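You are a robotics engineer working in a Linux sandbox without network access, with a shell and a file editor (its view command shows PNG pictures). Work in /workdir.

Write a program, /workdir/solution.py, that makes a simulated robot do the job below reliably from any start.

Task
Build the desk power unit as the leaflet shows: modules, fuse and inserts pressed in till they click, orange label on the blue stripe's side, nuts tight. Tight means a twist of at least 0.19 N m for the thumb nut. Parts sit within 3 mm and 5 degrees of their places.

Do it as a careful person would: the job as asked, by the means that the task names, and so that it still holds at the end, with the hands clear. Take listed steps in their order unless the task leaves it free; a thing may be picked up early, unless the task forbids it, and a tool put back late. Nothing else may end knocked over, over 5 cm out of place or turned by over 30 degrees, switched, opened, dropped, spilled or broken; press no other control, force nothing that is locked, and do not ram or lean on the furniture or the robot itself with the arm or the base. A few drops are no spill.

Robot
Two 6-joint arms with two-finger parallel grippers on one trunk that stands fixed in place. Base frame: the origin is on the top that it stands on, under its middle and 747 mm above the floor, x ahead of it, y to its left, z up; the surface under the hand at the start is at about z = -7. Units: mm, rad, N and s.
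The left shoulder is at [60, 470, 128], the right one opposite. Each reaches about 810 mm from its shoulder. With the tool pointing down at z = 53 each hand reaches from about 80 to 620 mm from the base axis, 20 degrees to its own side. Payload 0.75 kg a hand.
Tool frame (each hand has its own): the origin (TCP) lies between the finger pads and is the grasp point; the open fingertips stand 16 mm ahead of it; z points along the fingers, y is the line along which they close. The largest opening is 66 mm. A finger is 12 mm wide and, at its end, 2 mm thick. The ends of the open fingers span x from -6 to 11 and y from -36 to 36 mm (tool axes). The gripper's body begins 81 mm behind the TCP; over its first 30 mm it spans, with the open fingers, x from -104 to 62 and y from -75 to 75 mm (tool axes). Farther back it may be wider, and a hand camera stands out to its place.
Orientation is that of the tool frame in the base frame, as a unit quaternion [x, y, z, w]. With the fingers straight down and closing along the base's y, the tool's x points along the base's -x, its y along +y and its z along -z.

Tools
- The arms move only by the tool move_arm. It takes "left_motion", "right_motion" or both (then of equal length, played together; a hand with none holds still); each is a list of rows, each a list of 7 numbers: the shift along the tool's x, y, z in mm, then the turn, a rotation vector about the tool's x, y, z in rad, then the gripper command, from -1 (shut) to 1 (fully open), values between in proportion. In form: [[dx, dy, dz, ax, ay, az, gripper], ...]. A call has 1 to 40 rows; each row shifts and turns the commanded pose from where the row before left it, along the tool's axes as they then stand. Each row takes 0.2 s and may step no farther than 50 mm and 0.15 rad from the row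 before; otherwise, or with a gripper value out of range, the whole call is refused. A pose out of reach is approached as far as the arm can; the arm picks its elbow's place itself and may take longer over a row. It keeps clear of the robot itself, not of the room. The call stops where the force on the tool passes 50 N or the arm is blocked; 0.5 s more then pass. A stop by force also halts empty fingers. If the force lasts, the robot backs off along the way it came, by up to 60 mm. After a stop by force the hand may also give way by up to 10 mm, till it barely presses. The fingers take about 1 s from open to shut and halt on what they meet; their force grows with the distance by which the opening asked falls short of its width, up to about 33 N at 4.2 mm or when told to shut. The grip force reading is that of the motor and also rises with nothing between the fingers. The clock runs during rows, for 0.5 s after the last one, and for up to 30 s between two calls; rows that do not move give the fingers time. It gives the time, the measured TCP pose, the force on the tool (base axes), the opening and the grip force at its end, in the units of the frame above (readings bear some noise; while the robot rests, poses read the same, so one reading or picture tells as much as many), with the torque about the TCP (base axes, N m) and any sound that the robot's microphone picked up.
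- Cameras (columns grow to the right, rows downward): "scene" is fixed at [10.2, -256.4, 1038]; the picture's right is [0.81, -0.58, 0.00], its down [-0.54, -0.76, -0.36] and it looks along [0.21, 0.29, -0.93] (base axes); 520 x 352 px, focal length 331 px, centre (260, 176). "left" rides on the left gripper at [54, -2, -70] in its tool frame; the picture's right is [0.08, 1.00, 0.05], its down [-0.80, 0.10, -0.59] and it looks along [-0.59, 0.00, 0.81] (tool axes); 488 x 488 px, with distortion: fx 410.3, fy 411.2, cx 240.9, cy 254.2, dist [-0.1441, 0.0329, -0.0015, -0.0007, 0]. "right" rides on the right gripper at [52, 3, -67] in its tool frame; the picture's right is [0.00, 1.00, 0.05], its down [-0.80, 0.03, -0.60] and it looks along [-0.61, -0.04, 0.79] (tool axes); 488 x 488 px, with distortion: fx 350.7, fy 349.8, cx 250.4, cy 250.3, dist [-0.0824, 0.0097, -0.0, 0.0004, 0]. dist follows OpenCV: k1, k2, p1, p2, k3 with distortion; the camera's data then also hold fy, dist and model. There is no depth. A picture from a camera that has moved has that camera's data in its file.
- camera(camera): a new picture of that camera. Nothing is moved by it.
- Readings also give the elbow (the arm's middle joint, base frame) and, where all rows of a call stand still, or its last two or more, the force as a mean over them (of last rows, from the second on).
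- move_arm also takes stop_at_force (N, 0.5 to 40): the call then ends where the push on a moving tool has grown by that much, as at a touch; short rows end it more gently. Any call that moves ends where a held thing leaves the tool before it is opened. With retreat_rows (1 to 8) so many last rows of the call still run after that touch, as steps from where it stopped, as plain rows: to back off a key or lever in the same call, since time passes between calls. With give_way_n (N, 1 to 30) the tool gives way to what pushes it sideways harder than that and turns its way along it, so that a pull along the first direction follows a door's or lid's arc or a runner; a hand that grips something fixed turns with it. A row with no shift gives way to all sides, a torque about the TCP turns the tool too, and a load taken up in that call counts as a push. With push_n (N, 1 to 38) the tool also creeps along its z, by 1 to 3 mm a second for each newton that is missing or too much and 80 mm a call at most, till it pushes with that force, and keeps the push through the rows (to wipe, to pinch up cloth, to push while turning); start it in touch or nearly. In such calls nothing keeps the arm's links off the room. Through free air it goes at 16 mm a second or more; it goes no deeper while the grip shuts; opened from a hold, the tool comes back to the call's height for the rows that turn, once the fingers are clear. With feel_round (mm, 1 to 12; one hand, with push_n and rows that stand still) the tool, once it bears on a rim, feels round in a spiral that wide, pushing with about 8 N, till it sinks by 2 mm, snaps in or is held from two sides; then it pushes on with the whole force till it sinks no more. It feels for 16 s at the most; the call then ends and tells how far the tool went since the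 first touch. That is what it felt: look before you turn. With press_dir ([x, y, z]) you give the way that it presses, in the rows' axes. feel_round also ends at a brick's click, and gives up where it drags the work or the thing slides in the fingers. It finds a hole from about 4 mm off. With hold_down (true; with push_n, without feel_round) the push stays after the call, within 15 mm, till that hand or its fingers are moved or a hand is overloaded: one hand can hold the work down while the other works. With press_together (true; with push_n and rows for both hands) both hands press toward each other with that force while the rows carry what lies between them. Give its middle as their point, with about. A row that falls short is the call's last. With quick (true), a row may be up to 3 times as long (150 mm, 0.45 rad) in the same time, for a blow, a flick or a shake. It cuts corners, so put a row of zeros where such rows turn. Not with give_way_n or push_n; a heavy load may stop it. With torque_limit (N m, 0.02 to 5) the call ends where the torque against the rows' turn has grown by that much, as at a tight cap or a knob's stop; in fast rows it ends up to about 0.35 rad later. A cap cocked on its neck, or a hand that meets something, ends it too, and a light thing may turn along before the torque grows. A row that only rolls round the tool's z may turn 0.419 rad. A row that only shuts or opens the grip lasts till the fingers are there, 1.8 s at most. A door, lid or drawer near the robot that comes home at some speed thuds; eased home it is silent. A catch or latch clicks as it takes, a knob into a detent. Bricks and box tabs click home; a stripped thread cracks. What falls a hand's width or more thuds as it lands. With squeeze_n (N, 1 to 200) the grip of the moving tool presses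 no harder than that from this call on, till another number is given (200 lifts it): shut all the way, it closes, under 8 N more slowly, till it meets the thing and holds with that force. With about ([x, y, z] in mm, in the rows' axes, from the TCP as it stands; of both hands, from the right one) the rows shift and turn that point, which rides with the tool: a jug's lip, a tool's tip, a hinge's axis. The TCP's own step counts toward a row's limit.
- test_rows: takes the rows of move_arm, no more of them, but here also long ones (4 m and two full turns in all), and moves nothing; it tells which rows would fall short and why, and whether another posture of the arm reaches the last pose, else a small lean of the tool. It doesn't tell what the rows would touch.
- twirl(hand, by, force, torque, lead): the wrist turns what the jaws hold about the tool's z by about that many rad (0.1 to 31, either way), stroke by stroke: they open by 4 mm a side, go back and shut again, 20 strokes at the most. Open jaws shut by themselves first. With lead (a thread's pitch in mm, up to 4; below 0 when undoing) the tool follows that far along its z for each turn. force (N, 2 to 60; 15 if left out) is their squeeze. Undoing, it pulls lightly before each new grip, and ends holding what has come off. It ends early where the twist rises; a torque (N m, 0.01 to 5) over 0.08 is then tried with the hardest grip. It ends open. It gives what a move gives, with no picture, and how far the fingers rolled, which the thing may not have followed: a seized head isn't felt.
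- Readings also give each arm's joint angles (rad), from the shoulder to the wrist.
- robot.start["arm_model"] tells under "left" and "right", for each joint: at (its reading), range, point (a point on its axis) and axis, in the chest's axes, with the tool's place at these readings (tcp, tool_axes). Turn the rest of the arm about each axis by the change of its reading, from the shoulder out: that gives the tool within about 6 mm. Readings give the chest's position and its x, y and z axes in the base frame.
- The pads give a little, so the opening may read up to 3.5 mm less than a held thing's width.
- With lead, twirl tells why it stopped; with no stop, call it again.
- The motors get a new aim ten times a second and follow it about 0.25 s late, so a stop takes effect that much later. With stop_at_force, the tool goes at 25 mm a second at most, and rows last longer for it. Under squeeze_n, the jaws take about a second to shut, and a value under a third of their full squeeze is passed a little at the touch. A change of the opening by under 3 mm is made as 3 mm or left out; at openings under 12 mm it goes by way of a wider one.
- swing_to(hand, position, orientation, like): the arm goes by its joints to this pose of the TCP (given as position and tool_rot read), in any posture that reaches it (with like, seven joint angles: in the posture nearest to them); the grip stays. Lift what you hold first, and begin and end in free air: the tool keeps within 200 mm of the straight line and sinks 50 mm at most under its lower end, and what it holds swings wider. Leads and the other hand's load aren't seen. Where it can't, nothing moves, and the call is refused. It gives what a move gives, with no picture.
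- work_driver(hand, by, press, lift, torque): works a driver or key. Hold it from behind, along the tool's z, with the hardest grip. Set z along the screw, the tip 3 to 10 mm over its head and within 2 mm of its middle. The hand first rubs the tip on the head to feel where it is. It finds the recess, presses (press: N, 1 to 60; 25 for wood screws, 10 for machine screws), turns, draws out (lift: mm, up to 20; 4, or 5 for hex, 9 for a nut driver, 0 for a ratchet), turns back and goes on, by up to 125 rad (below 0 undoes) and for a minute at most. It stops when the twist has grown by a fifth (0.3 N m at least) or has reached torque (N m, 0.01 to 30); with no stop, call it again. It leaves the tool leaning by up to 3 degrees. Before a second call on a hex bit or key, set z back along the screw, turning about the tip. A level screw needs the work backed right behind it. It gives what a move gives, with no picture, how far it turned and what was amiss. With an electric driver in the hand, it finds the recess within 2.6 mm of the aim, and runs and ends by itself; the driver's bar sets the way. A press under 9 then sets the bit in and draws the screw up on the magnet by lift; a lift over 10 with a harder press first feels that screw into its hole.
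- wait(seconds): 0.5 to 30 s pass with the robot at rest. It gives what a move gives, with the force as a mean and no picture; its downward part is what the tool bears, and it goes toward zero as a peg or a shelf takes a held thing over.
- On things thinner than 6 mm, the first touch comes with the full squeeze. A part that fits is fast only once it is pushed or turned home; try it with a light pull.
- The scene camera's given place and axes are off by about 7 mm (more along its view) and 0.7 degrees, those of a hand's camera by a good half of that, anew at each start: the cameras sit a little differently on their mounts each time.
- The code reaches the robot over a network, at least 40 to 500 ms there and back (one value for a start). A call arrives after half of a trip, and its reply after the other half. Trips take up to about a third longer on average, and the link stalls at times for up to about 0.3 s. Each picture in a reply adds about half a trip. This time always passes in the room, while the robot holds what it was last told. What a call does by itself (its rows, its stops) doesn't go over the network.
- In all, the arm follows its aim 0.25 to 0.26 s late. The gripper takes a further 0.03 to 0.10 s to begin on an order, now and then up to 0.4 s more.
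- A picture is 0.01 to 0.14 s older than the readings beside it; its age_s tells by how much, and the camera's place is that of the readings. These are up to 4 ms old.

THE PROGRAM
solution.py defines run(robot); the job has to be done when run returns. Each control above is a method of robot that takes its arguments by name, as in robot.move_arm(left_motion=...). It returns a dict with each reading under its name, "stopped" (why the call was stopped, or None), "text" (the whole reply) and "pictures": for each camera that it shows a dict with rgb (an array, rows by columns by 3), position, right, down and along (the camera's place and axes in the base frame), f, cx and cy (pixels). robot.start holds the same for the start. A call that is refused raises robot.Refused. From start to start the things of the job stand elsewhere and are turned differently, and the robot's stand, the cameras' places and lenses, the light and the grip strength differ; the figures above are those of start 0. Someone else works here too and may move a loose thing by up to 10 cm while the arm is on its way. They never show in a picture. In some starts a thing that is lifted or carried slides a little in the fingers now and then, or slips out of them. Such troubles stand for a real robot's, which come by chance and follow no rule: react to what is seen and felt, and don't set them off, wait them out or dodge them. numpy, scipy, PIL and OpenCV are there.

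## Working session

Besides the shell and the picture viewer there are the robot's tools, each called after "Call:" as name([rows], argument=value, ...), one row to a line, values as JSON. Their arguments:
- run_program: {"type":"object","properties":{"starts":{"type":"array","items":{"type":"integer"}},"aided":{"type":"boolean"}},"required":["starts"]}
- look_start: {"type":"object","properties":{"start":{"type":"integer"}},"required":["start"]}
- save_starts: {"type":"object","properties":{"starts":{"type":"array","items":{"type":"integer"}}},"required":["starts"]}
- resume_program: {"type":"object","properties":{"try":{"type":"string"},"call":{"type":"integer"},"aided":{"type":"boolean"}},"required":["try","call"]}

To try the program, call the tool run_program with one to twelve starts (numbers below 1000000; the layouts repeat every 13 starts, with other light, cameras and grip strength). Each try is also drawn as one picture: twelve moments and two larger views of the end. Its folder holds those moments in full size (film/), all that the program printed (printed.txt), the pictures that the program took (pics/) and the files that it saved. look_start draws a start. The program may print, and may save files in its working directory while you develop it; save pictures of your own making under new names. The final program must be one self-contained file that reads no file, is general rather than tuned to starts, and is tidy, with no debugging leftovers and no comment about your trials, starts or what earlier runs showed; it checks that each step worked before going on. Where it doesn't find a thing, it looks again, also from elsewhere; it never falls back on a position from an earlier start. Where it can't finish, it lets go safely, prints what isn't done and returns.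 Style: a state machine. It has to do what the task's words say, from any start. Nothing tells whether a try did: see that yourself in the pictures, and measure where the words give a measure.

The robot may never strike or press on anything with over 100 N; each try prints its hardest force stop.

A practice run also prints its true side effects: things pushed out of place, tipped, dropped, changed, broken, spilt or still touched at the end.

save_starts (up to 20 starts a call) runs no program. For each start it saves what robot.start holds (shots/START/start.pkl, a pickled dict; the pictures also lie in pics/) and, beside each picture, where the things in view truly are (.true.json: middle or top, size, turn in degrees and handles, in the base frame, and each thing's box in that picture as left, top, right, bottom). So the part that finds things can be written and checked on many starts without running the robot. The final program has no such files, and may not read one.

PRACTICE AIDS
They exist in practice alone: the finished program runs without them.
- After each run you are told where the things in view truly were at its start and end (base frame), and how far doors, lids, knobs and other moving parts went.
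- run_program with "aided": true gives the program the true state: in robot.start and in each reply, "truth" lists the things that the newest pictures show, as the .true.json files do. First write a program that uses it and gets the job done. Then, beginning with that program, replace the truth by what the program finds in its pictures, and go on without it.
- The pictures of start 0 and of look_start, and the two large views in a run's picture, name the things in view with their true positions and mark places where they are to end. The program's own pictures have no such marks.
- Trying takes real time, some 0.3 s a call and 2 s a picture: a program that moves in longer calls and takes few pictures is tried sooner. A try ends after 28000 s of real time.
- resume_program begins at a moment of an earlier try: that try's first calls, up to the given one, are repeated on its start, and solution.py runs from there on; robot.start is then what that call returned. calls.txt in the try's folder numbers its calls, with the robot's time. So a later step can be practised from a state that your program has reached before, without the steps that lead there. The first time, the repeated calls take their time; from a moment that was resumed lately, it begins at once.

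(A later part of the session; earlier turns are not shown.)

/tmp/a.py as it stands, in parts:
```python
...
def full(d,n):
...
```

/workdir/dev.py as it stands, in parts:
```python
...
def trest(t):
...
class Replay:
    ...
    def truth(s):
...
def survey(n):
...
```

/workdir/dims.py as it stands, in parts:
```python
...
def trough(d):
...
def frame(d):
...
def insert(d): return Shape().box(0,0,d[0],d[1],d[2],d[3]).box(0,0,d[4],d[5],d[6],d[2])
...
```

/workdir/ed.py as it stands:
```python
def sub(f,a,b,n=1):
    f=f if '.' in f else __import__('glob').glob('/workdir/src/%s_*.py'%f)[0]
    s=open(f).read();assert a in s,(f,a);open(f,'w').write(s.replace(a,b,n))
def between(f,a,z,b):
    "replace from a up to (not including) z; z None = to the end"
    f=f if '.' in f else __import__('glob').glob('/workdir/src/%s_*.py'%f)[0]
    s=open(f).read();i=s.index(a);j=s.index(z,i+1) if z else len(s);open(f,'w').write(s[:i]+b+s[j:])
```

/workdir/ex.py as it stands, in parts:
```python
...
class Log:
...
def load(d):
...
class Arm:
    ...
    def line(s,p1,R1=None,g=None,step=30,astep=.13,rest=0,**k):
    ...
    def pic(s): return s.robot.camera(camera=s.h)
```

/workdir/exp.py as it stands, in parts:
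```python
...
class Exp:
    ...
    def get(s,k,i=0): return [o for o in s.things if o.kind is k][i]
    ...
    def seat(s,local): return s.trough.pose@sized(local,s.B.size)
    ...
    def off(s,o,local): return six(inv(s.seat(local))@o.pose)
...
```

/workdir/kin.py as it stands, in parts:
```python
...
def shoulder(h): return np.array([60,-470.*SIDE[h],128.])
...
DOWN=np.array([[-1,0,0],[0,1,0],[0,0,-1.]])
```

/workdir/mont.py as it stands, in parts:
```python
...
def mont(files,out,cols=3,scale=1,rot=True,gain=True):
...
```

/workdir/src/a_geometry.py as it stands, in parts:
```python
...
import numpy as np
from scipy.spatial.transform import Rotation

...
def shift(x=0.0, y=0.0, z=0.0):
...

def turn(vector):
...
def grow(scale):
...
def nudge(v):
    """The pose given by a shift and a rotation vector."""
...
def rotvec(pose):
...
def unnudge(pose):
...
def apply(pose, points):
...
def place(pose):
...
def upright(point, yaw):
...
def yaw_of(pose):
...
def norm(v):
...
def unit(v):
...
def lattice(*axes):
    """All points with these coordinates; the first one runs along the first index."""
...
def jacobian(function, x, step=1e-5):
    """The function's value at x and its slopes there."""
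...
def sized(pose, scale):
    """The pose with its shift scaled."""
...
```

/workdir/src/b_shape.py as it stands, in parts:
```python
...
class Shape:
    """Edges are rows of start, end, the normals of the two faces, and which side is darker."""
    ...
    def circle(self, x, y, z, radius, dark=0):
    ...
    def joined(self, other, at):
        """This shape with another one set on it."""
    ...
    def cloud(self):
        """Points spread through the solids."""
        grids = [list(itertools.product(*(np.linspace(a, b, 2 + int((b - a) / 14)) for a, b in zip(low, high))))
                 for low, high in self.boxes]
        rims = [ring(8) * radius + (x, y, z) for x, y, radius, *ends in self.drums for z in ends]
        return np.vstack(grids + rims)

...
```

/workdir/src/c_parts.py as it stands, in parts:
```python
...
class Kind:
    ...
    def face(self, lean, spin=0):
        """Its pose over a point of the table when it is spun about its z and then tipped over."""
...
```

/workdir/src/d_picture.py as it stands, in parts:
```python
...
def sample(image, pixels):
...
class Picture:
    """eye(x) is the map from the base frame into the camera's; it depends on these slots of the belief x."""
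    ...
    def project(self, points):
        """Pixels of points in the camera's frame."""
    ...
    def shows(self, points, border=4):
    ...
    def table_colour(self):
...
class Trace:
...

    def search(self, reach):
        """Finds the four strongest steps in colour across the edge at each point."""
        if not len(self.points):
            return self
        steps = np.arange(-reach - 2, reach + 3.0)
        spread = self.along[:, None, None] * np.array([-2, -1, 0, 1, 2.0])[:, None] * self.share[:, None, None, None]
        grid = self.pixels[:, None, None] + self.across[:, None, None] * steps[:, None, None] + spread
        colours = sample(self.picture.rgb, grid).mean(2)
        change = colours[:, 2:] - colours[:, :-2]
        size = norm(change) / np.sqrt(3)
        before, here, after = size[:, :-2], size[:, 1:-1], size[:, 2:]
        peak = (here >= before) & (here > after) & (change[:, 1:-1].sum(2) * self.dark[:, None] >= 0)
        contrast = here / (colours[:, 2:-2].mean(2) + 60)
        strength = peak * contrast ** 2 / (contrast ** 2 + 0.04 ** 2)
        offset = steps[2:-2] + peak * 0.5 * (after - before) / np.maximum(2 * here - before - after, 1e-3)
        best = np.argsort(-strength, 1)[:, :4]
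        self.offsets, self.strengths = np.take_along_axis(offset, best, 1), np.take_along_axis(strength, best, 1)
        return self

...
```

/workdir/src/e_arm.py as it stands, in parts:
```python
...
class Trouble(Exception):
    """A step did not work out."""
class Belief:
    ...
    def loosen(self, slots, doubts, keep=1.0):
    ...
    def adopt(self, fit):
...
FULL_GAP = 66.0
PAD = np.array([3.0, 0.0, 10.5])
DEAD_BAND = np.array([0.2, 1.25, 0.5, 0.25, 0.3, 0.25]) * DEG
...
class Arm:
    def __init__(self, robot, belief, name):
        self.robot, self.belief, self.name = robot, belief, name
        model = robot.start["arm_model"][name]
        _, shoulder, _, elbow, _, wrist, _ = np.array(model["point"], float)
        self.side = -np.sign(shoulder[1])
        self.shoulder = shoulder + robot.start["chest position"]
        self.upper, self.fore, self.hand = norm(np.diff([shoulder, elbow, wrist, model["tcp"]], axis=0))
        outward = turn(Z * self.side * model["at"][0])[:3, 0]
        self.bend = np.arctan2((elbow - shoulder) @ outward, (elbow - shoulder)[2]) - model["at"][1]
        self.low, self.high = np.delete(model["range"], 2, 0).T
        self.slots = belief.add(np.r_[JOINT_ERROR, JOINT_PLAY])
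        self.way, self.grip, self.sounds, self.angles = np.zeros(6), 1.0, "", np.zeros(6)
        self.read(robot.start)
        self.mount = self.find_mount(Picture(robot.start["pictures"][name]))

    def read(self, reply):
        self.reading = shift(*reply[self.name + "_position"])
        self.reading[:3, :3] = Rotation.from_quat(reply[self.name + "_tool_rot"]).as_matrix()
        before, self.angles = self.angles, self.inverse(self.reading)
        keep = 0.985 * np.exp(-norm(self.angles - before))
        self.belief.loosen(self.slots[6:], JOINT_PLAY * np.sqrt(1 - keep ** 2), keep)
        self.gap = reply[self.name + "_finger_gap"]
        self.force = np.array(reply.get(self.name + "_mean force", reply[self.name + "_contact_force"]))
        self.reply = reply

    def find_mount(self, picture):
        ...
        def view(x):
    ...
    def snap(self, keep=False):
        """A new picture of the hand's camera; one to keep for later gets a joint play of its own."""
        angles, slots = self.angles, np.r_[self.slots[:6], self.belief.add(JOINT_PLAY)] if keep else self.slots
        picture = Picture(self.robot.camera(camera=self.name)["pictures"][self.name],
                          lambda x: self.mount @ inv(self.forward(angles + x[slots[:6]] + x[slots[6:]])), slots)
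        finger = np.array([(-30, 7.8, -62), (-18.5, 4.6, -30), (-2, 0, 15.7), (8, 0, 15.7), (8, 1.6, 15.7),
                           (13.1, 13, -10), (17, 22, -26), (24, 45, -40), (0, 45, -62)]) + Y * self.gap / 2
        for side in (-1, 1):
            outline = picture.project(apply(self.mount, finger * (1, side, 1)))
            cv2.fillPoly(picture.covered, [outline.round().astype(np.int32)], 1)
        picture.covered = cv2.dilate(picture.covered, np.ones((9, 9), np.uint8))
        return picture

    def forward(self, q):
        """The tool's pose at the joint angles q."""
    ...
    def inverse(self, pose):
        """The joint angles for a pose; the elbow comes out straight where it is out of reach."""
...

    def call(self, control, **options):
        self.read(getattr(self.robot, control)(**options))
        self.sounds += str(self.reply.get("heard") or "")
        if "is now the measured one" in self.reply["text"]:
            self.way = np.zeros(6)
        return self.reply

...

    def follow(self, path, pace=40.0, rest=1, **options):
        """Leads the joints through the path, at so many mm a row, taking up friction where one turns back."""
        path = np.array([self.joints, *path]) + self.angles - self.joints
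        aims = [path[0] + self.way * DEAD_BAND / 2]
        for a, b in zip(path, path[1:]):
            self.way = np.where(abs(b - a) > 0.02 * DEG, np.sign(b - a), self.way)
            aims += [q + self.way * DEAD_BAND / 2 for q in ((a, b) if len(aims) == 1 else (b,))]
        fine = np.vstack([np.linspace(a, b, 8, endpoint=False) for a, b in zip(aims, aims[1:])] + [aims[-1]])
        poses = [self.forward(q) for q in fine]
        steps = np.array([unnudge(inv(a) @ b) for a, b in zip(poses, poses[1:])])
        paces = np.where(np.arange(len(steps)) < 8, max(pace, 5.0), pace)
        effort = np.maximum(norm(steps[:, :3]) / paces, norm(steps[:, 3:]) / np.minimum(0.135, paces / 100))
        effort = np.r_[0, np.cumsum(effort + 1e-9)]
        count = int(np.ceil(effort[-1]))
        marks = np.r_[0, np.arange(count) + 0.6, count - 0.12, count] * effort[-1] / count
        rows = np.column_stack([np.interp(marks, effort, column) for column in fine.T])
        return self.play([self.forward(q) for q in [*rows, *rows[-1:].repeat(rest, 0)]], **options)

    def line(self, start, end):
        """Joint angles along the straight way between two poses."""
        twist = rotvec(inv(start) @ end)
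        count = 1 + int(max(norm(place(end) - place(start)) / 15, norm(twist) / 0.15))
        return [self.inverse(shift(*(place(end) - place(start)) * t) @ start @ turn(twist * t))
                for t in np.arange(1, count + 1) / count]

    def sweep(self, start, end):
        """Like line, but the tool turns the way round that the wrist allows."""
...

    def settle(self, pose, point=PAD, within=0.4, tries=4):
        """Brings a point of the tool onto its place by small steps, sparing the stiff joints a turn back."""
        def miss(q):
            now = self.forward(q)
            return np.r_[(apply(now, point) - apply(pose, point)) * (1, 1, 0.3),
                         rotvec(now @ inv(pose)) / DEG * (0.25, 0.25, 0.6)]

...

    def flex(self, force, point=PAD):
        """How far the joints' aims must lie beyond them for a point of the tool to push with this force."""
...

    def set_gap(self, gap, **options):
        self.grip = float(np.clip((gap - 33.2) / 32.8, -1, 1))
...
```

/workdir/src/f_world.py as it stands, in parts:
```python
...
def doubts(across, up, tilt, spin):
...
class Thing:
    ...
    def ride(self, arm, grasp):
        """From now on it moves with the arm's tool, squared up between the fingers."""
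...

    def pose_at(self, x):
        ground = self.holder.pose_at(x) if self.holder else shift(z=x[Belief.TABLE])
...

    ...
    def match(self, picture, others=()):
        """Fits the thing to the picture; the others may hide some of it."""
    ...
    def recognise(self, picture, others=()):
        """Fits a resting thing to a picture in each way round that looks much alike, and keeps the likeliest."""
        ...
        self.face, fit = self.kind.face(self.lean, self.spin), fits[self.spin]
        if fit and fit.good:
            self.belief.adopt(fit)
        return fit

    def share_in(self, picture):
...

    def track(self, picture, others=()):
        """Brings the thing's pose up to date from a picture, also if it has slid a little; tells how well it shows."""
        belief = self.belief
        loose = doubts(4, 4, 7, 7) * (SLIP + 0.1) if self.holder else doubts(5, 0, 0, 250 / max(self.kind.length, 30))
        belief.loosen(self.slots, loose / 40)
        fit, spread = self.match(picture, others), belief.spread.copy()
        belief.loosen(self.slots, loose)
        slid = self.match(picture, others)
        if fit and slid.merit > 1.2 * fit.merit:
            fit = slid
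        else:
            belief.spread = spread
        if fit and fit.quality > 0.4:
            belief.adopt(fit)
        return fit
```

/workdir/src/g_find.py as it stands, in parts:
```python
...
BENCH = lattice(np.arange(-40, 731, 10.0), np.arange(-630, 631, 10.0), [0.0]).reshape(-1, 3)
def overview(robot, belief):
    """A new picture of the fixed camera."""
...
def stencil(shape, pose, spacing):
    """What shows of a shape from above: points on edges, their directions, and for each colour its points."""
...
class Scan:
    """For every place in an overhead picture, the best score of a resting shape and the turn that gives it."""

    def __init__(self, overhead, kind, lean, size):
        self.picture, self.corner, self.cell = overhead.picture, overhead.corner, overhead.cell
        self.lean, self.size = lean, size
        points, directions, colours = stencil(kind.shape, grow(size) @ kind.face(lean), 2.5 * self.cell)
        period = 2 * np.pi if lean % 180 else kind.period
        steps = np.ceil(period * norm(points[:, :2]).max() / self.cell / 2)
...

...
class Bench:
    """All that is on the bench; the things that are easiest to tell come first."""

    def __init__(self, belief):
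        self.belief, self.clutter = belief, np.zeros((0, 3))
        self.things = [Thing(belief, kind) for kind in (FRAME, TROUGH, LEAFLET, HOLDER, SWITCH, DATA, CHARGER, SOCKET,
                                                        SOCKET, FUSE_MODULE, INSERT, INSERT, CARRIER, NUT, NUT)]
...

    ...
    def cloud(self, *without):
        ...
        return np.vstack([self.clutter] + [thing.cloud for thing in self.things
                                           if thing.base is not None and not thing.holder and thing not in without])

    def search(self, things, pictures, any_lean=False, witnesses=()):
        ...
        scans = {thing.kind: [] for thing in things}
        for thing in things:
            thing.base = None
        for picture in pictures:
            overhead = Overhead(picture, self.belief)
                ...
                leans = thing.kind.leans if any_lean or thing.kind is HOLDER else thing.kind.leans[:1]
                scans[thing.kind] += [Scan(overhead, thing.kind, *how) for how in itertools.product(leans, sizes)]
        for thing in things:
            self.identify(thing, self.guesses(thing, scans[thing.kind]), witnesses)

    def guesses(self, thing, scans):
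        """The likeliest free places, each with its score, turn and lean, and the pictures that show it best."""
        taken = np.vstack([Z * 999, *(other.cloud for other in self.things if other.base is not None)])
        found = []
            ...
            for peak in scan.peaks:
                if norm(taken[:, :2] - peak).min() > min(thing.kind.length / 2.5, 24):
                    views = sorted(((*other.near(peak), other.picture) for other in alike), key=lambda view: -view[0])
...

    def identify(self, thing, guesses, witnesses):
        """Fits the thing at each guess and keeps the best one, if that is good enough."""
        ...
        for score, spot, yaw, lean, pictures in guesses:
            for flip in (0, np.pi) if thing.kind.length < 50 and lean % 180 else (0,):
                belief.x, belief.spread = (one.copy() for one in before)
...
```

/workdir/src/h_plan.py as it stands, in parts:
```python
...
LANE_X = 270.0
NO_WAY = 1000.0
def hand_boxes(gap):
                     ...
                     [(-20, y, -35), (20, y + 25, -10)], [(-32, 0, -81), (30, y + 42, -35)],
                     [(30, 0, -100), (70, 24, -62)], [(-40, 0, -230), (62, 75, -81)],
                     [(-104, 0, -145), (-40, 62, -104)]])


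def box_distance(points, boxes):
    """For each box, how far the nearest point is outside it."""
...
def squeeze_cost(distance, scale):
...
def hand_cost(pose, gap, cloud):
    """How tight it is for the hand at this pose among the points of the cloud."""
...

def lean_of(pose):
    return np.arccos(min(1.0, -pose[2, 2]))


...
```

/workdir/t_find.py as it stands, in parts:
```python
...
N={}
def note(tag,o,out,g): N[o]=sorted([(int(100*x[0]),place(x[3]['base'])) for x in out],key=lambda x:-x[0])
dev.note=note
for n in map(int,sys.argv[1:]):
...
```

```bash
cd /workdir
python - <<'E'
from ed import *
sub('g','(0, np.pi) if thing.kind.length < 50 and lean % 180 else (0,)','np.arange(4 if thing.kind.length < 50 and lean % 180 else 1) * np.pi / 2')
sub('g','''    def search(self''','''    def carve_clutter(self, pictures):
        """Takes for an obstacle all that rises from the table, looks black from every side and is no known thing."""
        heights = np.array([5, 18, 32, 50, 70, 90, 115, 140, 170])
        points = BENCH[:, None] + Z * (heights + self.belief.table)[:, None]
        seen, black = np.zeros((2, *points.shape[:2]))
        for picture in pictures:
            local = apply(picture.eye(self.belief.x), points)
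            shade = cv2.erode(cv2.blur(picture.rgb.mean(2), (5, 5)), np.ones((5, 5))) / picture.table_colour.mean()
            shown = picture.shows(local)
            seen += shown
            black += shown & (sample(shade, picture.project(local)) < 0.5)
        points = points[np.cumprod(black > 0.74 * seen + 0.3, 1) > 0]
        self.clutter = np.zeros((0, 3))
        self.clutter = points[cKDTree(self.cloud()).query(points)[0] > 28]

    def search(self''')
sub('a','from scipy.spatial.transform','from scipy.spatial import cKDTree\nfrom scipy.spatial.transform')
E
cat > /tmp/t.py <<'E'
from dev import *
ims=[]
for n in(13,19,23,24):
    B,A,P,T=survey(n);W=Bench(B)
    W.search(W.things[:3],P[-1:],witnesses=P[:-1]);W.search(W.missing,P[:-1]);W.carve_clutter(P)
    im=np.full((420,680,3),255,np.uint8)
    for C,c in((W.cloud(),(0,1,0)),(W.clutter,(0,0,1))):
        for p in C[np.argsort(C[:,2])]: cv2.circle(im,(int(340-p[1]/2),int(380-p[0]/2)),2,[int(255*k+(1-k)*max(0,200-p[2]*1.3)) for k in c],-1)
    for x in range(0,800,100): cv2.putText(im,'%d'%x,(0,384-x//2),0,.35,0)
    for y in range(-600,700,100): cv2.putText(im,'|%d'%y,(340-y//2,415),0,.35,0)
    ims.append(im);print(len(W.clutter),len(W.cloud()))
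mont(ims,'v/m.png',2,1,gain=False)
E
python - < /tmp/t.py
```

```text
5261 8777
3489 7005
6071 9587
4068 7584
```

View /workdir/v/m.png

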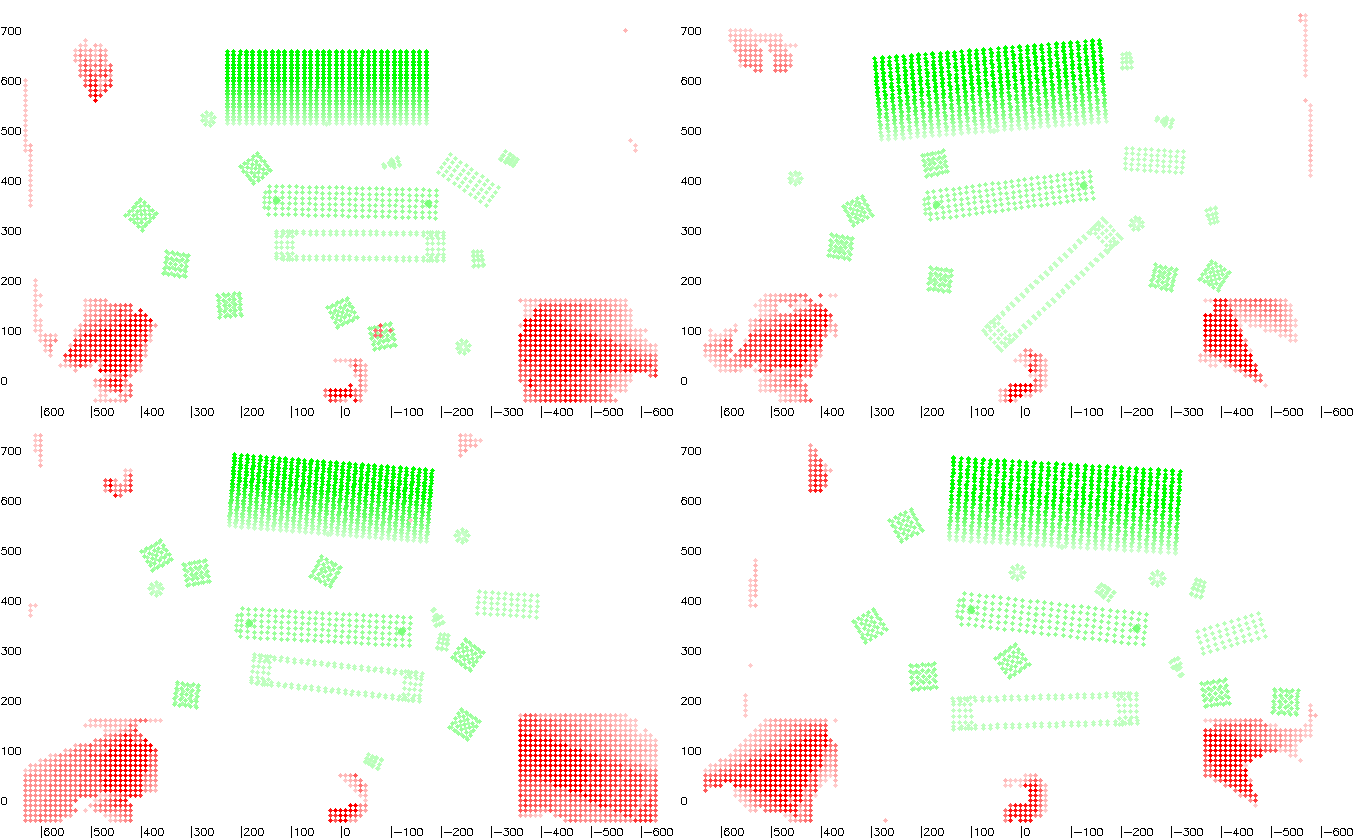

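```bash
cd /workdir && python - <<'E'
from ed import *
sub('g','''        points = BENCH[:, None] + Z * (heights + self.belief.table)[:, None]
''','''        self.clutter = self.fixtures
        free = (BENCH[:, 0] > 200) & (cKDTree(self.cloud()[:, :2]).query(BENCH[:, :2])[0] > 28)
        points = BENCH[free, None] + Z * (heights + self.belief.table)[:, None]
''')
between('g','        points = points[np.cumprod','    def search','''        solid = np.cumprod(black > 0.74 * seen + 0.3, 1) > 0
        self.clutter = np.vstack([self.fixtures, points[solid & solid[:, 1:2]]])

''')
sub('g','''    def __init__(self, belief):
        self.belief, self.clutter = belief, np.zeros((0, 3))
''','''    def __init__(self, belief, arms):
        robot = Shape().box(0, 0, 90, 90, 0, 45).box(0, 0, 45, 45, 45, 350)
        for x, y, z in (arm.shoulder for arm in arms):
            robot.box(x, y, 204, 204, 10, 10).box(x, y, 130, 130, 60, 60).box(x, y, 110, 110, z, z)
            robot.box(350, y + np.sign(y) * 130, 700, 0, 120, 120)
        self.belief, self.fixtures, self.clutter = belief, robot.cloud, robot.cloud
''')
sub('b','np.vstack(grids + rims)','np.unique(np.vstack(grids + rims), axis=0)')
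sub('g','def __init__(self, overhead, kind, lean, size):','def __init__(self, overhead, thing, lean, size):')
sub('g','stencil(kind.shape, grow(size) @ kind.face(lean), 2.5 * self.cell)','stencil(thing.shape, grow(size) @ thing.kind.face(lean), 2.5 * self.cell)')
sub('g','else kind.period','else thing.kind.period')
sub('g','Scan(overhead, thing.kind, *how)','Scan(overhead, thing, *how)')
sub('g','''        for thing in things:
            thing.base = None
''','')
sub('g','scans[thing.kind]), witnesses)','scans[thing.kind]), pictures, witnesses)')
sub('g','''np.vstack([Z * 999, *(other.cloud for other in self.things if other.base is not None)])''','''self.cloud(thing)[len(self.clutter):]''')
sub('g','norm(taken[:, :2] - peak).min() >','norm(taken[:, :2] - peak).min(initial=99) >')
between('g','    def identify(',None,'''    def identify(self, thing, guesses, pictures, witnesses):
        """Fits the thing where it was thought to be and at each guess, and keeps the best, if that is good enough."""
        def weigh(score, pictures):
            further = sorted(witnesses, key=lambda picture: -thing.share_in(picture))[:5]
            fits = [fit for fit in (thing.recognise(picture, self.things) for picture in pictures + further) if fit]
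            worth = sum((fit.quality + 0.4 * fit.colouring - 0.004 * fit.x @ fit.x) * fit.count for fit in fits)
            worth = worth / (1 + sum(fit.count for fit in fits)) + score / 4
            outcomes.append((worth * any(fit.good for fit in fits), belief.x, belief.spread, dict(vars(thing))))
            belief.x, belief.spread = x.copy(), spread.copy()

        belief = self.belief
        x, spread = belief.x.copy(), belief.spread.copy()
        outcomes = [(0.75, x, spread, {"base": None})]
        if thing.base is not None:
            weigh(guesses[0][0] + 0.1 if guesses else 0, pictures)
        for score, spot, yaw, lean, best in guesses:
            for quarter in range(4 if thing.kind.length < 50 and lean % 180 else 1):
                thing.rest(spot, yaw + quarter * np.pi / 2, lean)
                weigh(score, best)
        note("identify", thing, outcomes, pictures)
        _, belief.x, belief.spread, state = max(outcomes, key=lambda outcome: outcome[0])
        vars(thing).update(state)
''')
between('f','    def track(',None,'''    def track(self, picture, others=()):
        """Brings the thing's pose up to date from a picture, also if it has slid a little; tells whether it shows."""
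        belief = self.belief
        loose = doubts(4, 4, 7, 7) * (SLIP + 0.1) if self.holder else doubts(6, 0, 0, 600 / self.kind.length)
        belief.loosen(self.slots, loose / 40)
        fit, spread = self.match(picture, others), belief.spread.copy()
        if fit and (fit.quality < 0.68 or norm(fit.x) > 2.5):
            belief.loosen(self.slots, loose)
            slid = self.match(picture, others)
            if slid.merit > fit.merit + 0.4:
                fit = slid
            else:
                belief.spread = spread
        note("fit", self, picture, fit)
        if fit and fit.good:
            belief.adopt(fit)
        return bool(fit and fit.good)
''')
sub('f','''    def pose_at(''','''    def sit(self, trough, seat):
        """From now on it moves with the trough, in which it has about this pose."""
        self.holder, self.base, self.face = trough, seat, np.eye(4)
        self.belief.loosen(self.slots, doubts(0.4, 2.5, 40 / self.kind.length, 60 / self.kind.length), 0)

    def pose_at(''')
sub('f','''        if fit and fit.good:
            self.belief.adopt(fit)
        return fit
''','''        note("recognise", self, picture, fit)
        if fit and fit.good:
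            self.belief.adopt(fit)
        return fit
''')
sub('g','''            if thing.base is not None and not thing.holder and thing not in without''','''            if thing.base is not None and thing not in without''') if 0 else None
sub('g','thing.base is not None and not thing.holder and thing not in without','thing.base is not None and thing not in without')
# arm: listening, rolling, pushing
sub('e','''        picture = Picture(self.robot.camera(camera=self.name)["pictures"][self.name],
''','''        picture = Picture(self.ask("camera", camera=self.name)["pictures"][self.name],
''')
between('e','    def call(','    def follow','''    def ask(self, control, **options):
        reply = getattr(self.robot, control)(**options)
        self.clicked |= any(word in str(reply.get("heard")) for word in ("snap", "click"))
        return reply

    def play(self, poses, **options):
        """Sends the steps between the poses as rows; tells whether all of them were run."""
        rows = [[*unnudge(inv(a) @ b).tolist(), self.grip] for a, b in zip(poses, poses[1:])]
        for first in range(0, len(rows), 40):
            self.read(self.ask("move_arm", **{self.name + "_motion": rows[first:first + 40]}, **options))
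            if "is now the measured one" in self.reply["text"]:
                self.way = np.zeros(6)
            if self.load and self.gap < 3:
                raise Trouble(f"the {self.load.kind.name} slipped out of the fingers")
            if self.reply["stopped"]:
                return False
        return True

''')
sub('e','''self.way, self.grip, self.sounds, self.angles = np.zeros(6), 1.0, "", np.zeros(6)''','''self.way, self.angles = np.zeros(6), np.zeros(6)
        self.grip, self.load, self.clicked = 1.0, None, False
        self.park = shift(300, -self.side * 400, 240) @ DOWN''')
sub('e','''        self.reply = reply
''','''        self.twist = -self.reading[:3, 2] @ reply[self.name + "_ft_torque"]
        self.reply = reply
''')
sub('e','''within=0.4, tries=4):''','''within=0.4, tries=4, radius=35.0):''')
sub('e','''rotvec(now @ inv(pose)) / DEG * (0.25, 0.25, 0.6)]''','''rotvec(now @ inv(pose)) * (14, 14, radius)]''')
between('e','    def flex(','    def set_gap','''    def push_down(self, force):
        """Sets the joints' aims so far beyond them that the fingertips push harder by this force; gives that change."""
        _, levers = jacobian(lambda q: apply(self.forward(q), TIP) / 1000, self.joints)
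        change = -force * levers[2] / STIFFNESS
        self.follow([self.joints + change], pace=3, rest=3)
        return change

    def roll(self, angle, pace=0.41, **options):
        return self.play([turn(Z * part) for part in np.linspace(0, angle, 2 + int(abs(angle) / pace))], **options)

    def roll_to(self, angle, **options):
        return self.roll(angle - self.side * self.angles[5], **options)

''')
sub('e','PAD = np.array([3.0, 0.0, 10.5])','PAD, TIP = np.array([3.0, 0.0, 10.5]), np.array([3.0, 0.0, 15.6])')
sub('h','[(-40, 0, -230), (62, 75, -81)]','[(-40, 0, -230), (62, max(62, y + 42), -81)]')
between('h','def lean_of',None,'''def level_enough(tools):
    """Whether the fingers close level and the tool points more or less down."""
    return (abs(tools[..., 2, 1]) < 0.18) & (tools[..., 2, 2] < -np.cos(51 * DEG))


def pose_cost(arm, tool, gap, cloud):
    """How awkward this pose of the tool is for the arm."""
    slack = min(arm.slack(tool), arm.slack(shift(z=70) @ tool) + 0.1)
    if slack < 0.1:
        return NO_WAY
    lean = np.arccos(min(1.0, -tool[2, 2]))
    return 1 + (lean / (25 * DEG)) ** 2 + squeeze_cost(slack - 0.1, 0.08) + hand_cost(tool, gap, cloud)


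def around(pose, cloud):
    return cloud[norm(cloud - place(pose)) < 270]


class Hold:
    """An arm's grasp: the tool's pose in a part's frame. Only a square one will do to build the part in."""

    def __init__(self, arm, grasp, width, square, cost):
        self.arm, self.grasp, self.width, self.square, self.cost = arm, grasp, width, square, cost
        self.opening = min(FULL_GAP, width + 16)


def holds_of(kind, size, arms):
    spins = np.arange(0, 2 * np.pi - 0.01, np.pi if kind is FRAME else min(kind.period, np.pi / 2))
    ways = [(shift(x, 0, kind.head * size) @ turn(Z * spin), kind.period < np.pi / 2 or abs(np.sin(spin)) < 0.1, abs(x) / 30)
            for spin in spins for x in ((-45, 0, 45) if kind is FRAME else (0,))]
    if kind in (INSERT, CARRIER):
        ways += [(pose @ turn(X * skew * DEG), False, 1) for pose, _, _ in ways for skew in (-18, 18)]
        ways += [(shift(z=kind.top / 2 * size) @ turn(X * side * np.pi / 2), False, 3) for side in (-1, 1)]
    widths = [np.ptp(kind.shape.cloud @ pose[:3, 1]) * size for pose, _, _ in ways]
    return [Hold(arm, pose @ turn(Y * pitch * DEG) @ DOWN @ shift(*-PAD), width, square, cost)
            for (pose, square, cost), width in zip(ways, widths) for pitch in range(-180, 180, 15) for arm in arms]


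class Leg:
    """The first part of the cheapest chain of grasps that takes a part to its seat: a hold, and either the
    seat's number or a stop at which the part is set down. Tool poses like the shunned ones count as dearer."""

    def __init__(self, arms, bench, part, seats, shunned):
        self.arms, self.part, self.cloud = arms, part, bench.cloud(part)
        self.holds = holds_of(part.kind, part.belief.size, arms)
        self.grasps = np.array([hold.grasp for hold in self.holds])
        self.stops, self.stop_costs = [], np.zeros((0, len(self.holds)))
        square = np.array([hold.square for hold in self.holds])
        self.seat_costs = np.array([self.costs_at(seat, bench.cloud(part, bench.trough), square)
                                    + 20 * np.minimum((seat @ self.grasps)[:, 2, 0], 0) ** 2 for seat in seats])
        first = self.costs_at(part.pose, self.cloud)
        for tool in shunned:
            apart = inv(tool) @ part.pose @ self.grasps
            first += 2 * ((norm(apart[:, :3, 3]) < 20) & (np.trace(apart, axis1=1, axis2=2) > 3.8))
        if (first + self.costs_to_go()[0]).min() > first.min() + self.seat_costs.min() + 2:
            self.add_stops()
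        held, lying = self.costs_to_go()
        best = (first + held).argmin()
        self.hold, self.cost, self.seat, self.stop = self.holds[best], first[best] + held[best], None, None
        if self.seat_costs[:, best].min() <= held[best]:
            self.seat = self.seat_costs[:, best].argmin()
        elif self.stops:
            self.stop = self.stops[(self.stop_costs[:, best] + lying).argmin()]

    def costs_at(self, pose, cloud, allowed=True):
        """The cost of each hold while the part has this pose."""
        tools, costs, cloud = pose @ self.grasps, np.full(len(self.holds), NO_WAY), around(pose, cloud)
        for index in np.flatnonzero(level_enough(tools) & allowed):
            hold = self.holds[index]
            costs[index] = hold.cost + pose_cost(hold.arm, tools[index], hold.opening, cloud)
        return costs

    def add_stops(self):
        """Also considers setting the part down on the way, to turn it or to hand it to the other arm."""
        part, kind, belief = self.part, self.part.kind, self.part.belief
        grid = lattice(np.arange(130, 480, 15.0), np.arange(-360, 361, 15.0)).reshape(-1, 2)
        room = cKDTree(self.cloud[:, :2]).query(grid)[0] - 0.7 * kind.length * belief.size
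        reach = np.array([norm(grid - arm.shoulder[:2]) for arm in self.arms])
        own = reach[np.argmin([norm(place(part.pose) - arm.shoulder) for arm in self.arms])]
        spots = []
        for worth, count in ((np.minimum(room, 40) - np.maximum(reach.max(0) - 540, 0) / 3, 4),
                             (np.minimum(room, 150) - reach.max(0) / 9, 2), (np.minimum(room, 90) - abs(own - 380) / 6, 1)):
            worth[room < 8] = -NO_WAY
            for _ in range(count):
                if worth.max() > -NO_WAY:
                    spots.append(grid[worth.argmax()])
                    worth[norm(grid - spots[-1]) < 50] = -NO_WAY
        stances = {(kind.leans[0], 0)}
        if part.lean not in kind.leans[:1 + (kind is CARRIER)] or part.lean and part.spin:
            stances |= {(lean, spin) for lean in kind.leans for spin in range(0, 360 if lean % 180 else 1, 90)}
        self.stops = [(spot, yaw, lean, spin) for spot in spots for lean, spin in sorted(stances)
                      for yaw in np.arange(0, (2 * np.pi if lean % 180 else max(kind.period, 2 * np.pi)) - 0.01, 30 * DEG)]
        for spot, yaw, lean, spin in self.stops:
            pose = upright((*spot, belief.table), yaw) @ sized(kind.face(lean, spin), belief.size)
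            self.stop_costs = np.vstack([self.stop_costs, self.costs_at(pose, self.cloud) + 0.5])

    def costs_to_go(self):
        """The least cost from each hold on, and from each stop on."""
        held = self.seat_costs.min(0)
        for _ in range(4):
            lying = (self.stop_costs + held).min(1)
            held = np.minimum(held, (self.stop_costs + lying[:, None]).min(0, initial=2 * NO_WAY))
        return held, lying


def route(arm, goal, cloud):
    """Three paths of joint angles that lead up, across and down to the goal."""
    start, routes = arm.pose, []
    if arm.load:
        in_hand, points = inv(start) @ arm.load.pose, arm.load.shape.cloud * arm.belief.size
    for rise, first, second in itertools.product((0, 30, 60, 100, 150), (0, 0.5, 1), (0, 0.5, 1)):
        height = min(start[2, 3], goal[2, 3]) + rise
        over = [shift(z=max(0, height - pose[2, 3])) @ pose for pose in (start, goal)]
        lane = [shift((LANE_X - pose[0, 3]) * share) @ pose for pose, share in zip(over, (first, second))]
        bends = [start, over[0], *lane, over[1], goal]
        routes.append((norm(np.diff([place(pose) for pose in bends], axis=0)).sum() / 300, bends))
    best = np.inf, None
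    for cost, (_, up, a, b, down, _) in sorted(routes, key=lambda one: one[0]):
        if cost >= best[0]:
            break
        paths = arm.line(start, up), arm.line(up, a) + arm.sweep(a, b) + arm.line(b, down), arm.line(down, goal)
        tight = 0
        for pose in map(arm.forward, itertools.chain(*paths)):
            near = around(pose, cloud)
            cramp = hand_cost(pose, arm.gap, near + Z * 10) + 20 * max(0, -arm.slack(pose))
            if arm.load:
                cramp += squeeze_cost(box_distance(apply(inv(pose @ in_hand), near), np.array([[points.min(0), points.max(0)]])), 8)
            tight = max(tight, cramp) + cramp / 20
            if cost + tight >= best[0]:
                break
        else:
            best = cost + tight, paths
    return best[1]
''')
sub('h','''np.arange(0, (2 * np.pi if lean % 180 else max(kind.period, 2 * np.pi)) - 0.01, 30 * DEG)]''','np.arange(12) * 30 * DEG]')
sub('e','''        count = 1 + int(max(norm(place(end) - place(start)) / 15, norm(twist) / 0.15))
''','''        count = int(max(norm(place(end) - place(start)) / 15, norm(twist) / 0.15) + 0.999)
''')
sub('e','''        path = np.array([self.joints, *path]) + self.angles - self.joints
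''','''        if not path:
            return True
        path = np.array([self.joints, *path]) + self.angles - self.joints
''')
sub('t_find.py','Bench(B)','Bench(B,A.values())');sub('t_find.py','def note(tag,o,out,g): N[o]=sorted([(int(100*x[0]),place(x[3][\'base\'])) for x in out]',"def note(tag,o,out,g):\n  if tag=='identify': N[o]=sorted([(int(100*x[0]),place(x[3]['base'])) for x in out[1:]]")
E
cat > src/i_job.py <<'E'
# --------------------------------------------------------------------------------------
# The job: the leaflet's steps, and the state machine that works through them.
# --------------------------------------------------------------------------------------


class Step:
    """A part's way into the trough: it meets its seat at the height mouth over its home and is let go at the height
    loose. A part that clicks is then pressed home with the fingertips, these being press_gap apart."""

    def __init__(self, kind, home, mouth, loose, press_gap=None):
        self.kind, self.home, self.mouth, self.loose, self.press_gap = kind, shift(*home), mouth, loose, press_gap


def bay(number):
    return (number - 2.5) * PITCH


MODULES = SWITCH, FUSE_MODULE, SOCKET, SOCKET, DATA, CHARGER
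STEPS = ([Step(kind, (bay(number), 0, RIM - PLATE_FOOT), 29.0, 1.0, 34) for number, kind in enumerate(MODULES)]
         + [Step(INSERT, (bay(4) + x, 3.19, 32.4), 16.9, 4.0, 9) for x in (-10.68, 10.68)]
         + [Step(CARRIER, (bay(1), 0, 31.4), 17.9, 4.0, 7), Step(FRAME, (0, 0, RIM), STUD_TOP - RIM, 0.0)]
         + [Step(NUT, (x, 0, RIM + FRAME_TOP), 13.0, 4.0) for x in (-STUD_X, STUD_X)])

# Where each hand stands to survey its side of the bench: ahead, aside, and turned inward by so many degrees.
LOOKOUTS = ((320, 120, 30), (380, 120, -30), (440, 180, -60), (200, 180, -60), (200, 0, 120), (440, 180, 180),
            (440, 420, 60), (200, 360, 90), (200, 420, 0), (260, 480, 0))
MOST_SETBACKS = 8
STROKE_END = 2.9
TWIST_WANTED, TWIST_ENOUGH = 0.38, 0.26


class Job:
    """Each state is a method that does its part of the work, checks it, and gives the next state."""

    def __init__(self, robot):
        self.robot, self.belief = robot, Belief()
        self.arms = [Arm(robot, self.belief, name) for name in ("left", "right")]
        self.bench = Bench(self.belief, self.arms)
        self.trough, self.steps = self.bench.trough, list(STEPS)
        self.part = self.leg = self.seat = self.origin = self.last_seen = None
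        self.shunned, self.setbacks, self.plans, self.fastenings, self.fast = [], 0, 0, 0, False

    def run(self, state):
        while state:
            note("state", self, state)
            try:
                state = state()
            except (Trouble, self.robot.Refused) as trouble:
                print(f"Setback: {trouble}.")
                note("say", "TROUBLE", trouble)
                self.setbacks += 1
                state = self.recover if self.setbacks <= MOST_SETBACKS + 3 else None
        for step in self.steps:
            print(f"Not done: the {step.kind.name} is not built in.")

    @property
    def step(self):
        return self.steps[0]

    # ---- States ----

    def survey(self):
        """Looks over the whole bench and finds all that is on it."""
        pictures = [self.look_from(arm, pose) for arm, pose in self.lookouts()]
        scene = self.scene()
        bench = self.bench
        bench.search([thing for thing in bench.missing if thing.kind.length > 200], [scene], witnesses=pictures)
        bench.search(bench.missing, pictures)
        bench.search(bench.missing, pictures, any_lean=True)
        bench.carve_clutter(pictures + [scene])
        if self.trough.base is None:
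            raise Trouble("the trough is nowhere to be seen")
        return self.choose

    def choose(self):
        """Takes up the next step, with the part for it that lies nearest."""
        if not self.steps:
            return self.finish
        self.last_seen = place(self.in_trough(self.step.home))
        self.part = min((thing for thing in self.bench.things if thing.kind is self.step.kind),
                        key=lambda thing: np.inf if thing.base is None else norm(place(thing.pose) - self.last_seen))
        self.shunned, self.setbacks, self.plans = [], 0, 0
        return self.plan

    def hunt(self):
        """Looks for the part round where it was seen last, and then farther and farther off."""
        views = sorted(self.lookouts(), key=lambda view: norm((apply(view[1], (-110, 0, 0)) - self.last_seen)[:2]))
        for some in (views[:2], views[2:5], views[5:11], views[11:]):
            pictures = [self.look_from(*view) for view in sorted(some, key=lambda view: view[0].name)]
            self.bench.search([self.part], pictures, any_lean=True)
            if self.part.base is not None:
                return self.plan
        self.setbacks += MOST_SETBACKS // 2
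        raise Trouble(f"the {self.part.kind.name} is nowhere to be seen")

    def plan(self):
        """Picks the hand and the grasp, and where that hand is to take the part."""
        if self.part.base is None:
            return self.hunt
        self.plans += 1
        seats = [self.step.home @ turn(Z * spin) for spin in np.arange(0, 2 * np.pi - 0.01, self.step.kind.period)]
        self.leg = Leg(self.arms, self.bench, self.part, [self.in_trough(seat) for seat in seats], self.shunned)
        note("leg", self)
        if self.leg.cost >= NO_WAY or self.plans > 4 * MOST_SETBACKS:
            self.lose_part()
            raise Trouble(f"there is no way to fetch the {self.part.kind.name}")
        self.seat = None if self.leg.stop else seats[self.leg.seat]
        return self.inspect

    def inspect(self):
        """Sees from above whether the part still lies as the plan has it."""
        part, hold, arm = self.part, self.leg.hold, self.leg.hold.arm
        planned, self.last_seen = part.pose, place(part.pose)
        tool = planned @ hold.grasp
        pitch, cloud = np.arcsin(tool[2, 0]), around(tool, self.bench.cloud())
        views = [shift(z=50) @ tool @ turn(Y * -pitch * share) @ shift(20, 0, -40) for share in (1, 0.6, 0.3, 0)]
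        arm.set_gap(hold.opening)
        self.shunned.append(tool)
        self.go(arm, min(views, key=lambda view: pose_cost(arm, shift(z=-30) @ view, hold.opening, cloud)))
        self.shunned.pop()
        self.bench.search([part], [arm.snap()], any_lean=True)
        return self.pick if self.lies_as(planned) else self.plan

    def pick(self):
        """Grips the part and lifts it a little."""
        part, hold, arm = self.part, self.leg.hold, self.leg.hold.arm
        planned = part.pose
        self.shunned.append(planned @ hold.grasp)
        self.glide(arm, shift(z=6) @ planned @ hold.grasp @ shift(z=-18))
        fit = part.recognise(arm.snap(), self.bench.things)
        if not (fit and fit.good and self.lies_as(planned)):
            self.shunned.pop()
            arm.glide(shift(z=30) @ arm.pose)
            return self.plan
        arm.settle(part.pose @ hold.grasp @ shift(z=-20), within=2.5, tries=2)
        self.glide(arm, part.pose @ hold.grasp, pace=5)
        arm.settle(part.pose @ hold.grasp, within=0.8, tries=2)
        arm.set_gap(0, squeeze_n=200)
        note("say", "gap", arm.gap, hold.width, unnudge(inv(part.pose @ hold.grasp) @ arm.pose))
        if not hold.width - (4 if hold.square else 9) < arm.gap < hold.width + 3:
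            raise Trouble(f"the fingers did not close on the {part.kind.name} as they should")
        self.origin = place(part.base)[:2], yaw_of(part.base), part.lean, part.spin
        part.ride(arm, hold.grasp)
        arm.load = part
        self.glide(arm, shift(z=22) @ arm.pose, pace=10)
        if not part.track(arm.snap(), self.bench.things) and self.seat is not None:
            raise Trouble(f"the {part.kind.name} sits badly in the fingers")
        self.shunned.pop()
        return self.relay if self.seat is None else self.bring

    def relay(self):
        """Sets the part down where it can be gripped anew."""
        self.set_down(self.leg.hold.arm, *self.leg.stop)
        return self.plan

    def bring(self):
        """Carries the part to just over its seat."""
        arm, mouth = self.leg.hold.arm, self.step.mouth
        self.go(arm, self.aim(mouth + 30))
        if not self.trough.track(arm.snap(), self.bench.things):
            self.find_trough()
            self.go(arm, self.aim(mouth + 30))
        if self.step.kind is FRAME:
            helper = self.other(arm)
            end = np.sign(apply(inv(self.trough.pose), helper.shoulder)[0])
            lookout = shift(end * STUD_X, 0, STUD_TOP + 85) @ turn(Z * np.pi * (end < 0)) @ turn(Y * 30 * DEG)
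            helper.set_gap(FULL_GAP)
            self.go(helper, self.in_trough(lookout) @ DOWN, alone=False)
        self.glide(arm, self.aim(mouth + 12), pace=8)
        return self.enter

    def enter(self):
        """Lines the part up by sight, lowers it into its seat, feeling for that if need be, and lets go."""
        arm, step, long = self.leg.hold.arm, self.step, self.step.kind is FRAME
        hover = step.mouth + (5 if long else 3)
        for one in self.arms:
            one.clicked = False
        for _ in range(5):
            self.watch()
            self.glide(arm, self.aim(hover), pace=2)
            for _ in range(2):
                self.watch()
                arm.settle(self.aim(hover), place(inv(arm.pose) @ self.part.pose), within=0.7 if long else 0.45,
                           radius=max(35, step.kind.length / 2))
            arm.glide(shift(z=step.mouth - 6 - self.height()) @ arm.pose, pace=1.2)
            if long:
                self.watch()
            note("height", self, "down")
            if self.height() > step.mouth - 2.5:
                arm.play([arm.reading] * 3, push_n=5, feel_round=3, press_dir=(-arm.pose[2, :3]).tolist())
                self.watch()
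                note("height", self, "felt")
            for _ in range(2):
                if step.loose + 2 < self.height() < step.mouth - 2.5:
                    arm.glide(self.aim(step.loose), pace=3)
                    self.watch()
                    note("height", self, "in")
            if self.height() < step.loose + 0.35 * (step.mouth - step.loose):
                self.part.sit(self.trough, sized(self.seat @ shift(z=self.height()), self.belief.size))
                self.let_go(arm)
                self.fastenings, self.fast = 0, long
                return self.check
            arm.glide(shift(z=step.mouth + 8 - self.height()) @ arm.pose, pace=3)
        raise Trouble(f"the {step.kind.name} does not go into its seat")

    def check(self):
        """Looks whether the part is in its seat, and whether it is home and fast there."""
        part, step = self.part, self.step
        arm, spot = self.best_hand(step.home @ shift(z=step.kind.top), FULL_GAP)
        arm.set_gap(max(arm.gap, 45))
        for distance in (25, 50):
            self.go(arm, self.touching(spot) @ shift(z=-distance))
            picture = arm.snap()
            part.sit(self.trough, sized(self.seat @ shift(z=self.height() / 2), self.belief.size))
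            if self.trough.track(picture, self.bench.things) and part.track(picture, self.bench.things):
                break
        else:
            self.lose_part()
            raise Trouble(f"the {step.kind.name} does not show in its seat")
        note("height", self, "check")
        self.fast |= bool(step.press_gap) and any(arm.clicked for arm in self.arms)
        if self.fast and self.height() < 2:
            self.bench.things.remove(part)
            self.trough.shape = self.trough.shape.joined(part.shape, place(step.home))
            self.steps.pop(0)
            return self.choose
        self.fastenings += 1
        if self.fastenings > 3:
            raise Trouble(f"the {step.kind.name} does not go home")
        return self.tighten if step.kind is NUT else self.press

    def press(self):
        """Presses the part down with the fingertips, harder and harder, till it clicks."""
        step = self.step
        gap = (step.press_gap or 49) * self.belief.size
        arm, spot = self.best_hand(step.home @ shift(z=min(step.kind.top, PLATE_TOP)), gap)
        arm.set_gap(gap)
        above = shift(z=max(self.height(), 0) + 5) @ self.touching(spot)
        self.go(arm, shift(z=8) @ above)
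        self.trough.track(arm.snap(), self.bench.things)
        above = shift(z=max(self.height(), 0) + 5) @ self.touching(spot)
        self.glide(arm, above, pace=4)
        arm.settle(above, TIP, within=0.8)
        arm.glide(self.touching(spot), pace=2, rest=3)
        heard, strain = self.fast, 0
        for force in (10, 8, 8, 7, 6, 6, 5, 5) if step.press_gap else (8,):
            if arm.force[2] > 41 or arm.reply["stopped"] or heard and arm.force[2] > 15:
                break
            heard = arm.clicked
            strain += arm.push_down(min(force, 44 - arm.force[2], 4 if heard else force))
            note("say", "  push", arm.force, arm.clicked, arm.reply["stopped"])
        if not arm.reply["stopped"]:
            arm.follow([arm.joints - strain], pace=10)
        arm.glide(shift(z=20) @ arm.pose, pace=10)
        return self.check

    def tighten(self):
        """Runs the nut down and twists it tight, while the other hand holds the unit down at its far end."""
        far_end = shift(-self.step.home[0, 3], 0, RIM + FRAME_TOP)
        arm = min(self.arms, key=lambda arm: norm(place(self.part.pose) - arm.shoulder)
                  - norm(place(self.in_trough(far_end)) - arm.shoulder))
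        self.go(arm, shift(z=60) @ self.on_nut(arm, -STROKE_END, PAD))
        helper = self.hold_down(self.other(arm), far_end)
        peaks = []
        for _ in range(14):
            self.grip_nut(arm, -STROKE_END, PAD * (0.4, 1, 1), squeeze=18)
            if not arm.roll_to(STROKE_END, pace=0.3, torque_limit=0.11):
                peaks.append(self.twist_nut(arm))
                self.fast = peaks[-1] > TWIST_WANTED or sum(peak > TWIST_ENOUGH for peak in peaks) > 1
                if self.fast:
                    break
        self.let_go(arm)
        helper.glide(shift(z=60) @ helper.pose, pace=10)
        return self.check

    def recover(self):
        """Frees the hands after a setback, and goes on from what the pictures then show."""
        for arm in self.arms:
            if arm.load and arm.gap < 3:
                arm.load = None
                self.lose_part()
            if arm.load:
                arm.glide(shift(z=35) @ arm.pose, pace=6)
                self.set_down(arm, *self.origin)
            elif arm.pose[2, 3] < 120:
                self.let_go(arm)
        if self.setbacks > MOST_SETBACKS:
            return self.finish
        if not self.part:
            return self.survey
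        self.find_trough()
        return self.check if self.part.holder else self.plan

    def finish(self):
        for arm in self.arms:
            self.go(arm, arm.park, alone=False)
            arm.set_gap(FULL_GAP)

    # ---- Moving ----

    def other(self, arm):
        return self.arms[arm is self.arms[0]]

    def go(self, arm, pose, alone=True):
        """Takes a hand to a pose by a clear way; unless told otherwise, the other hand gets out of the way first."""
        other = self.other(arm)
        if alone and norm(place(other.pose) - place(other.park)) > 60:
            self.go(other, other.park, alone=False)
        hand = apply(other.pose, lattice((-104, -20, 62), (-70, 0, 70), (-200, -140, -85)).reshape(-1, 3))
        for path in route(arm, pose, np.vstack([self.bench.cloud(arm.load), hand])):
            if not arm.follow(path):
                raise Trouble(f"the {arm.name} arm was stopped: {arm.reply['stopped']}")
        if norm(place(arm.pose) - place(pose)) > 12:
            self.glide(arm, pose)

    def glide(self, arm, pose, pace=20):
        if not arm.glide(pose, pace) or norm(place(arm.pose) - place(pose)) > 15:
            raise Trouble(f"the {arm.name} hand did not get where it was sent")

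    def let_go(self, arm):
        arm.load = None
        arm.set_gap(max(arm.gap + 13, 20), squeeze_n=200)
        arm.glide(shift(z=12) @ arm.pose @ shift(z=-25), pace=10)

    def set_down(self, arm, spot, yaw, lean, spin):
        part = arm.load
        rest = upright((*spot, self.belief.table), yaw) @ sized(part.kind.face(lean, spin), self.belief.size)
        self.go(arm, shift(z=22) @ rest @ inv(part.pose) @ arm.pose)
        part.track(arm.snap(), self.bench.things)
        arm.glide(shift(z=-1.5) @ rest @ inv(part.pose) @ arm.pose, pace=4)
        part.rest(spot, yaw, lean, spin)
        self.let_go(arm)

    def best_hand(self, spot, gap, arms=None):
        """The arm that can best set its fingertips on this spot of the unit, and the spot turned to suit it."""
        def cost(arm, turned):
            tool = self.touching(turned)
            return pose_cost(arm, tool, gap, cloud) + abs(arm.inverse(tool) - arm.joints).sum() / 12

        cloud = self.bench.cloud(self.trough, self.part)
        spots = [spot @ turn(Z * spin) @ turn(Y * pitch * DEG) for spin in (0, np.pi) for pitch in (0, -10, 10, -20, 20)]
        return min(itertools.product(arms or self.arms, spots), key=lambda choice: cost(*choice))

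    def hold_down(self, arm, spot):
        """Sets the fingertips down on the frame, to both sides of a stud."""
        gap = 41 * self.belief.size
        _, spot = self.best_hand(spot, gap, [arm])
        arm.set_gap(gap)
        self.go(arm, shift(z=45) @ self.touching(spot), alone=False)
        for height, pace in ((22, 10), (0, 3)):
            self.trough.track(arm.snap(), self.bench.things)
            self.glide(arm, shift(z=height) @ self.touching(spot), pace)
        arm.push_down(8)
        return arm

    def on_nut(self, arm, roll, point):
        """The upright pose in which this point of the tool is in the nut's head and the wrist is rolled so far."""
        head = shift(*apply(self.part.pose, Z * (NUT.head + 0.5) * self.belief.size)) @ DOWN
        return head @ turn(Z * (roll - arm.side * (arm.inverse(head) + arm.angles - arm.joints)[5])) @ shift(*-point)

    def grip_nut(self, arm, roll, point, squeeze):
        """Takes a new grip on the nut; gives the twist that the wrist shows when it turns freely."""
        arm.set_gap(38 * self.belief.size)
        arm.roll_to(roll - 0.05)
        arm.roll(0.05)
        idle = arm.twist
        self.part.sit(self.trough, sized(self.seat @ shift(z=self.height()), self.belief.size))
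        for _ in range(4):
            picture = arm.snap()
            if not (self.trough.track(picture, self.bench.things) and self.part.track(picture, self.bench.things)):
                raise Trouble("the thumb nut does not show on its stud")
            goal = self.on_nut(arm, roll, point)
            above = arm.pose[2, 3] - goal[2, 3]
            if above < 4:
                break
            self.glide(arm, shift(z=18 * (above > 25)) @ goal, pace=6)
        arm.settle(goal, point, within=0.8)
        arm.set_gap(0, squeeze_n=squeeze)
        note("height", self, "gripped %.1f" % arm.gap)
        if abs(arm.gap - 24.3 * self.belief.size) > 3:
            raise Trouble("the fingers missed the thumb nut")
        return max(idle, 0)

    def twist_nut(self, arm):
        """Turns the nut on slowly with the hardest grip; gives the most twist that it bore."""
        idle, peak = self.grip_nut(arm, min(arm.side * arm.angles[5], STROKE_END - 0.8), PAD, squeeze=200), 0
        for _ in range(14):
            arm.roll(0.04, pace=0.03)
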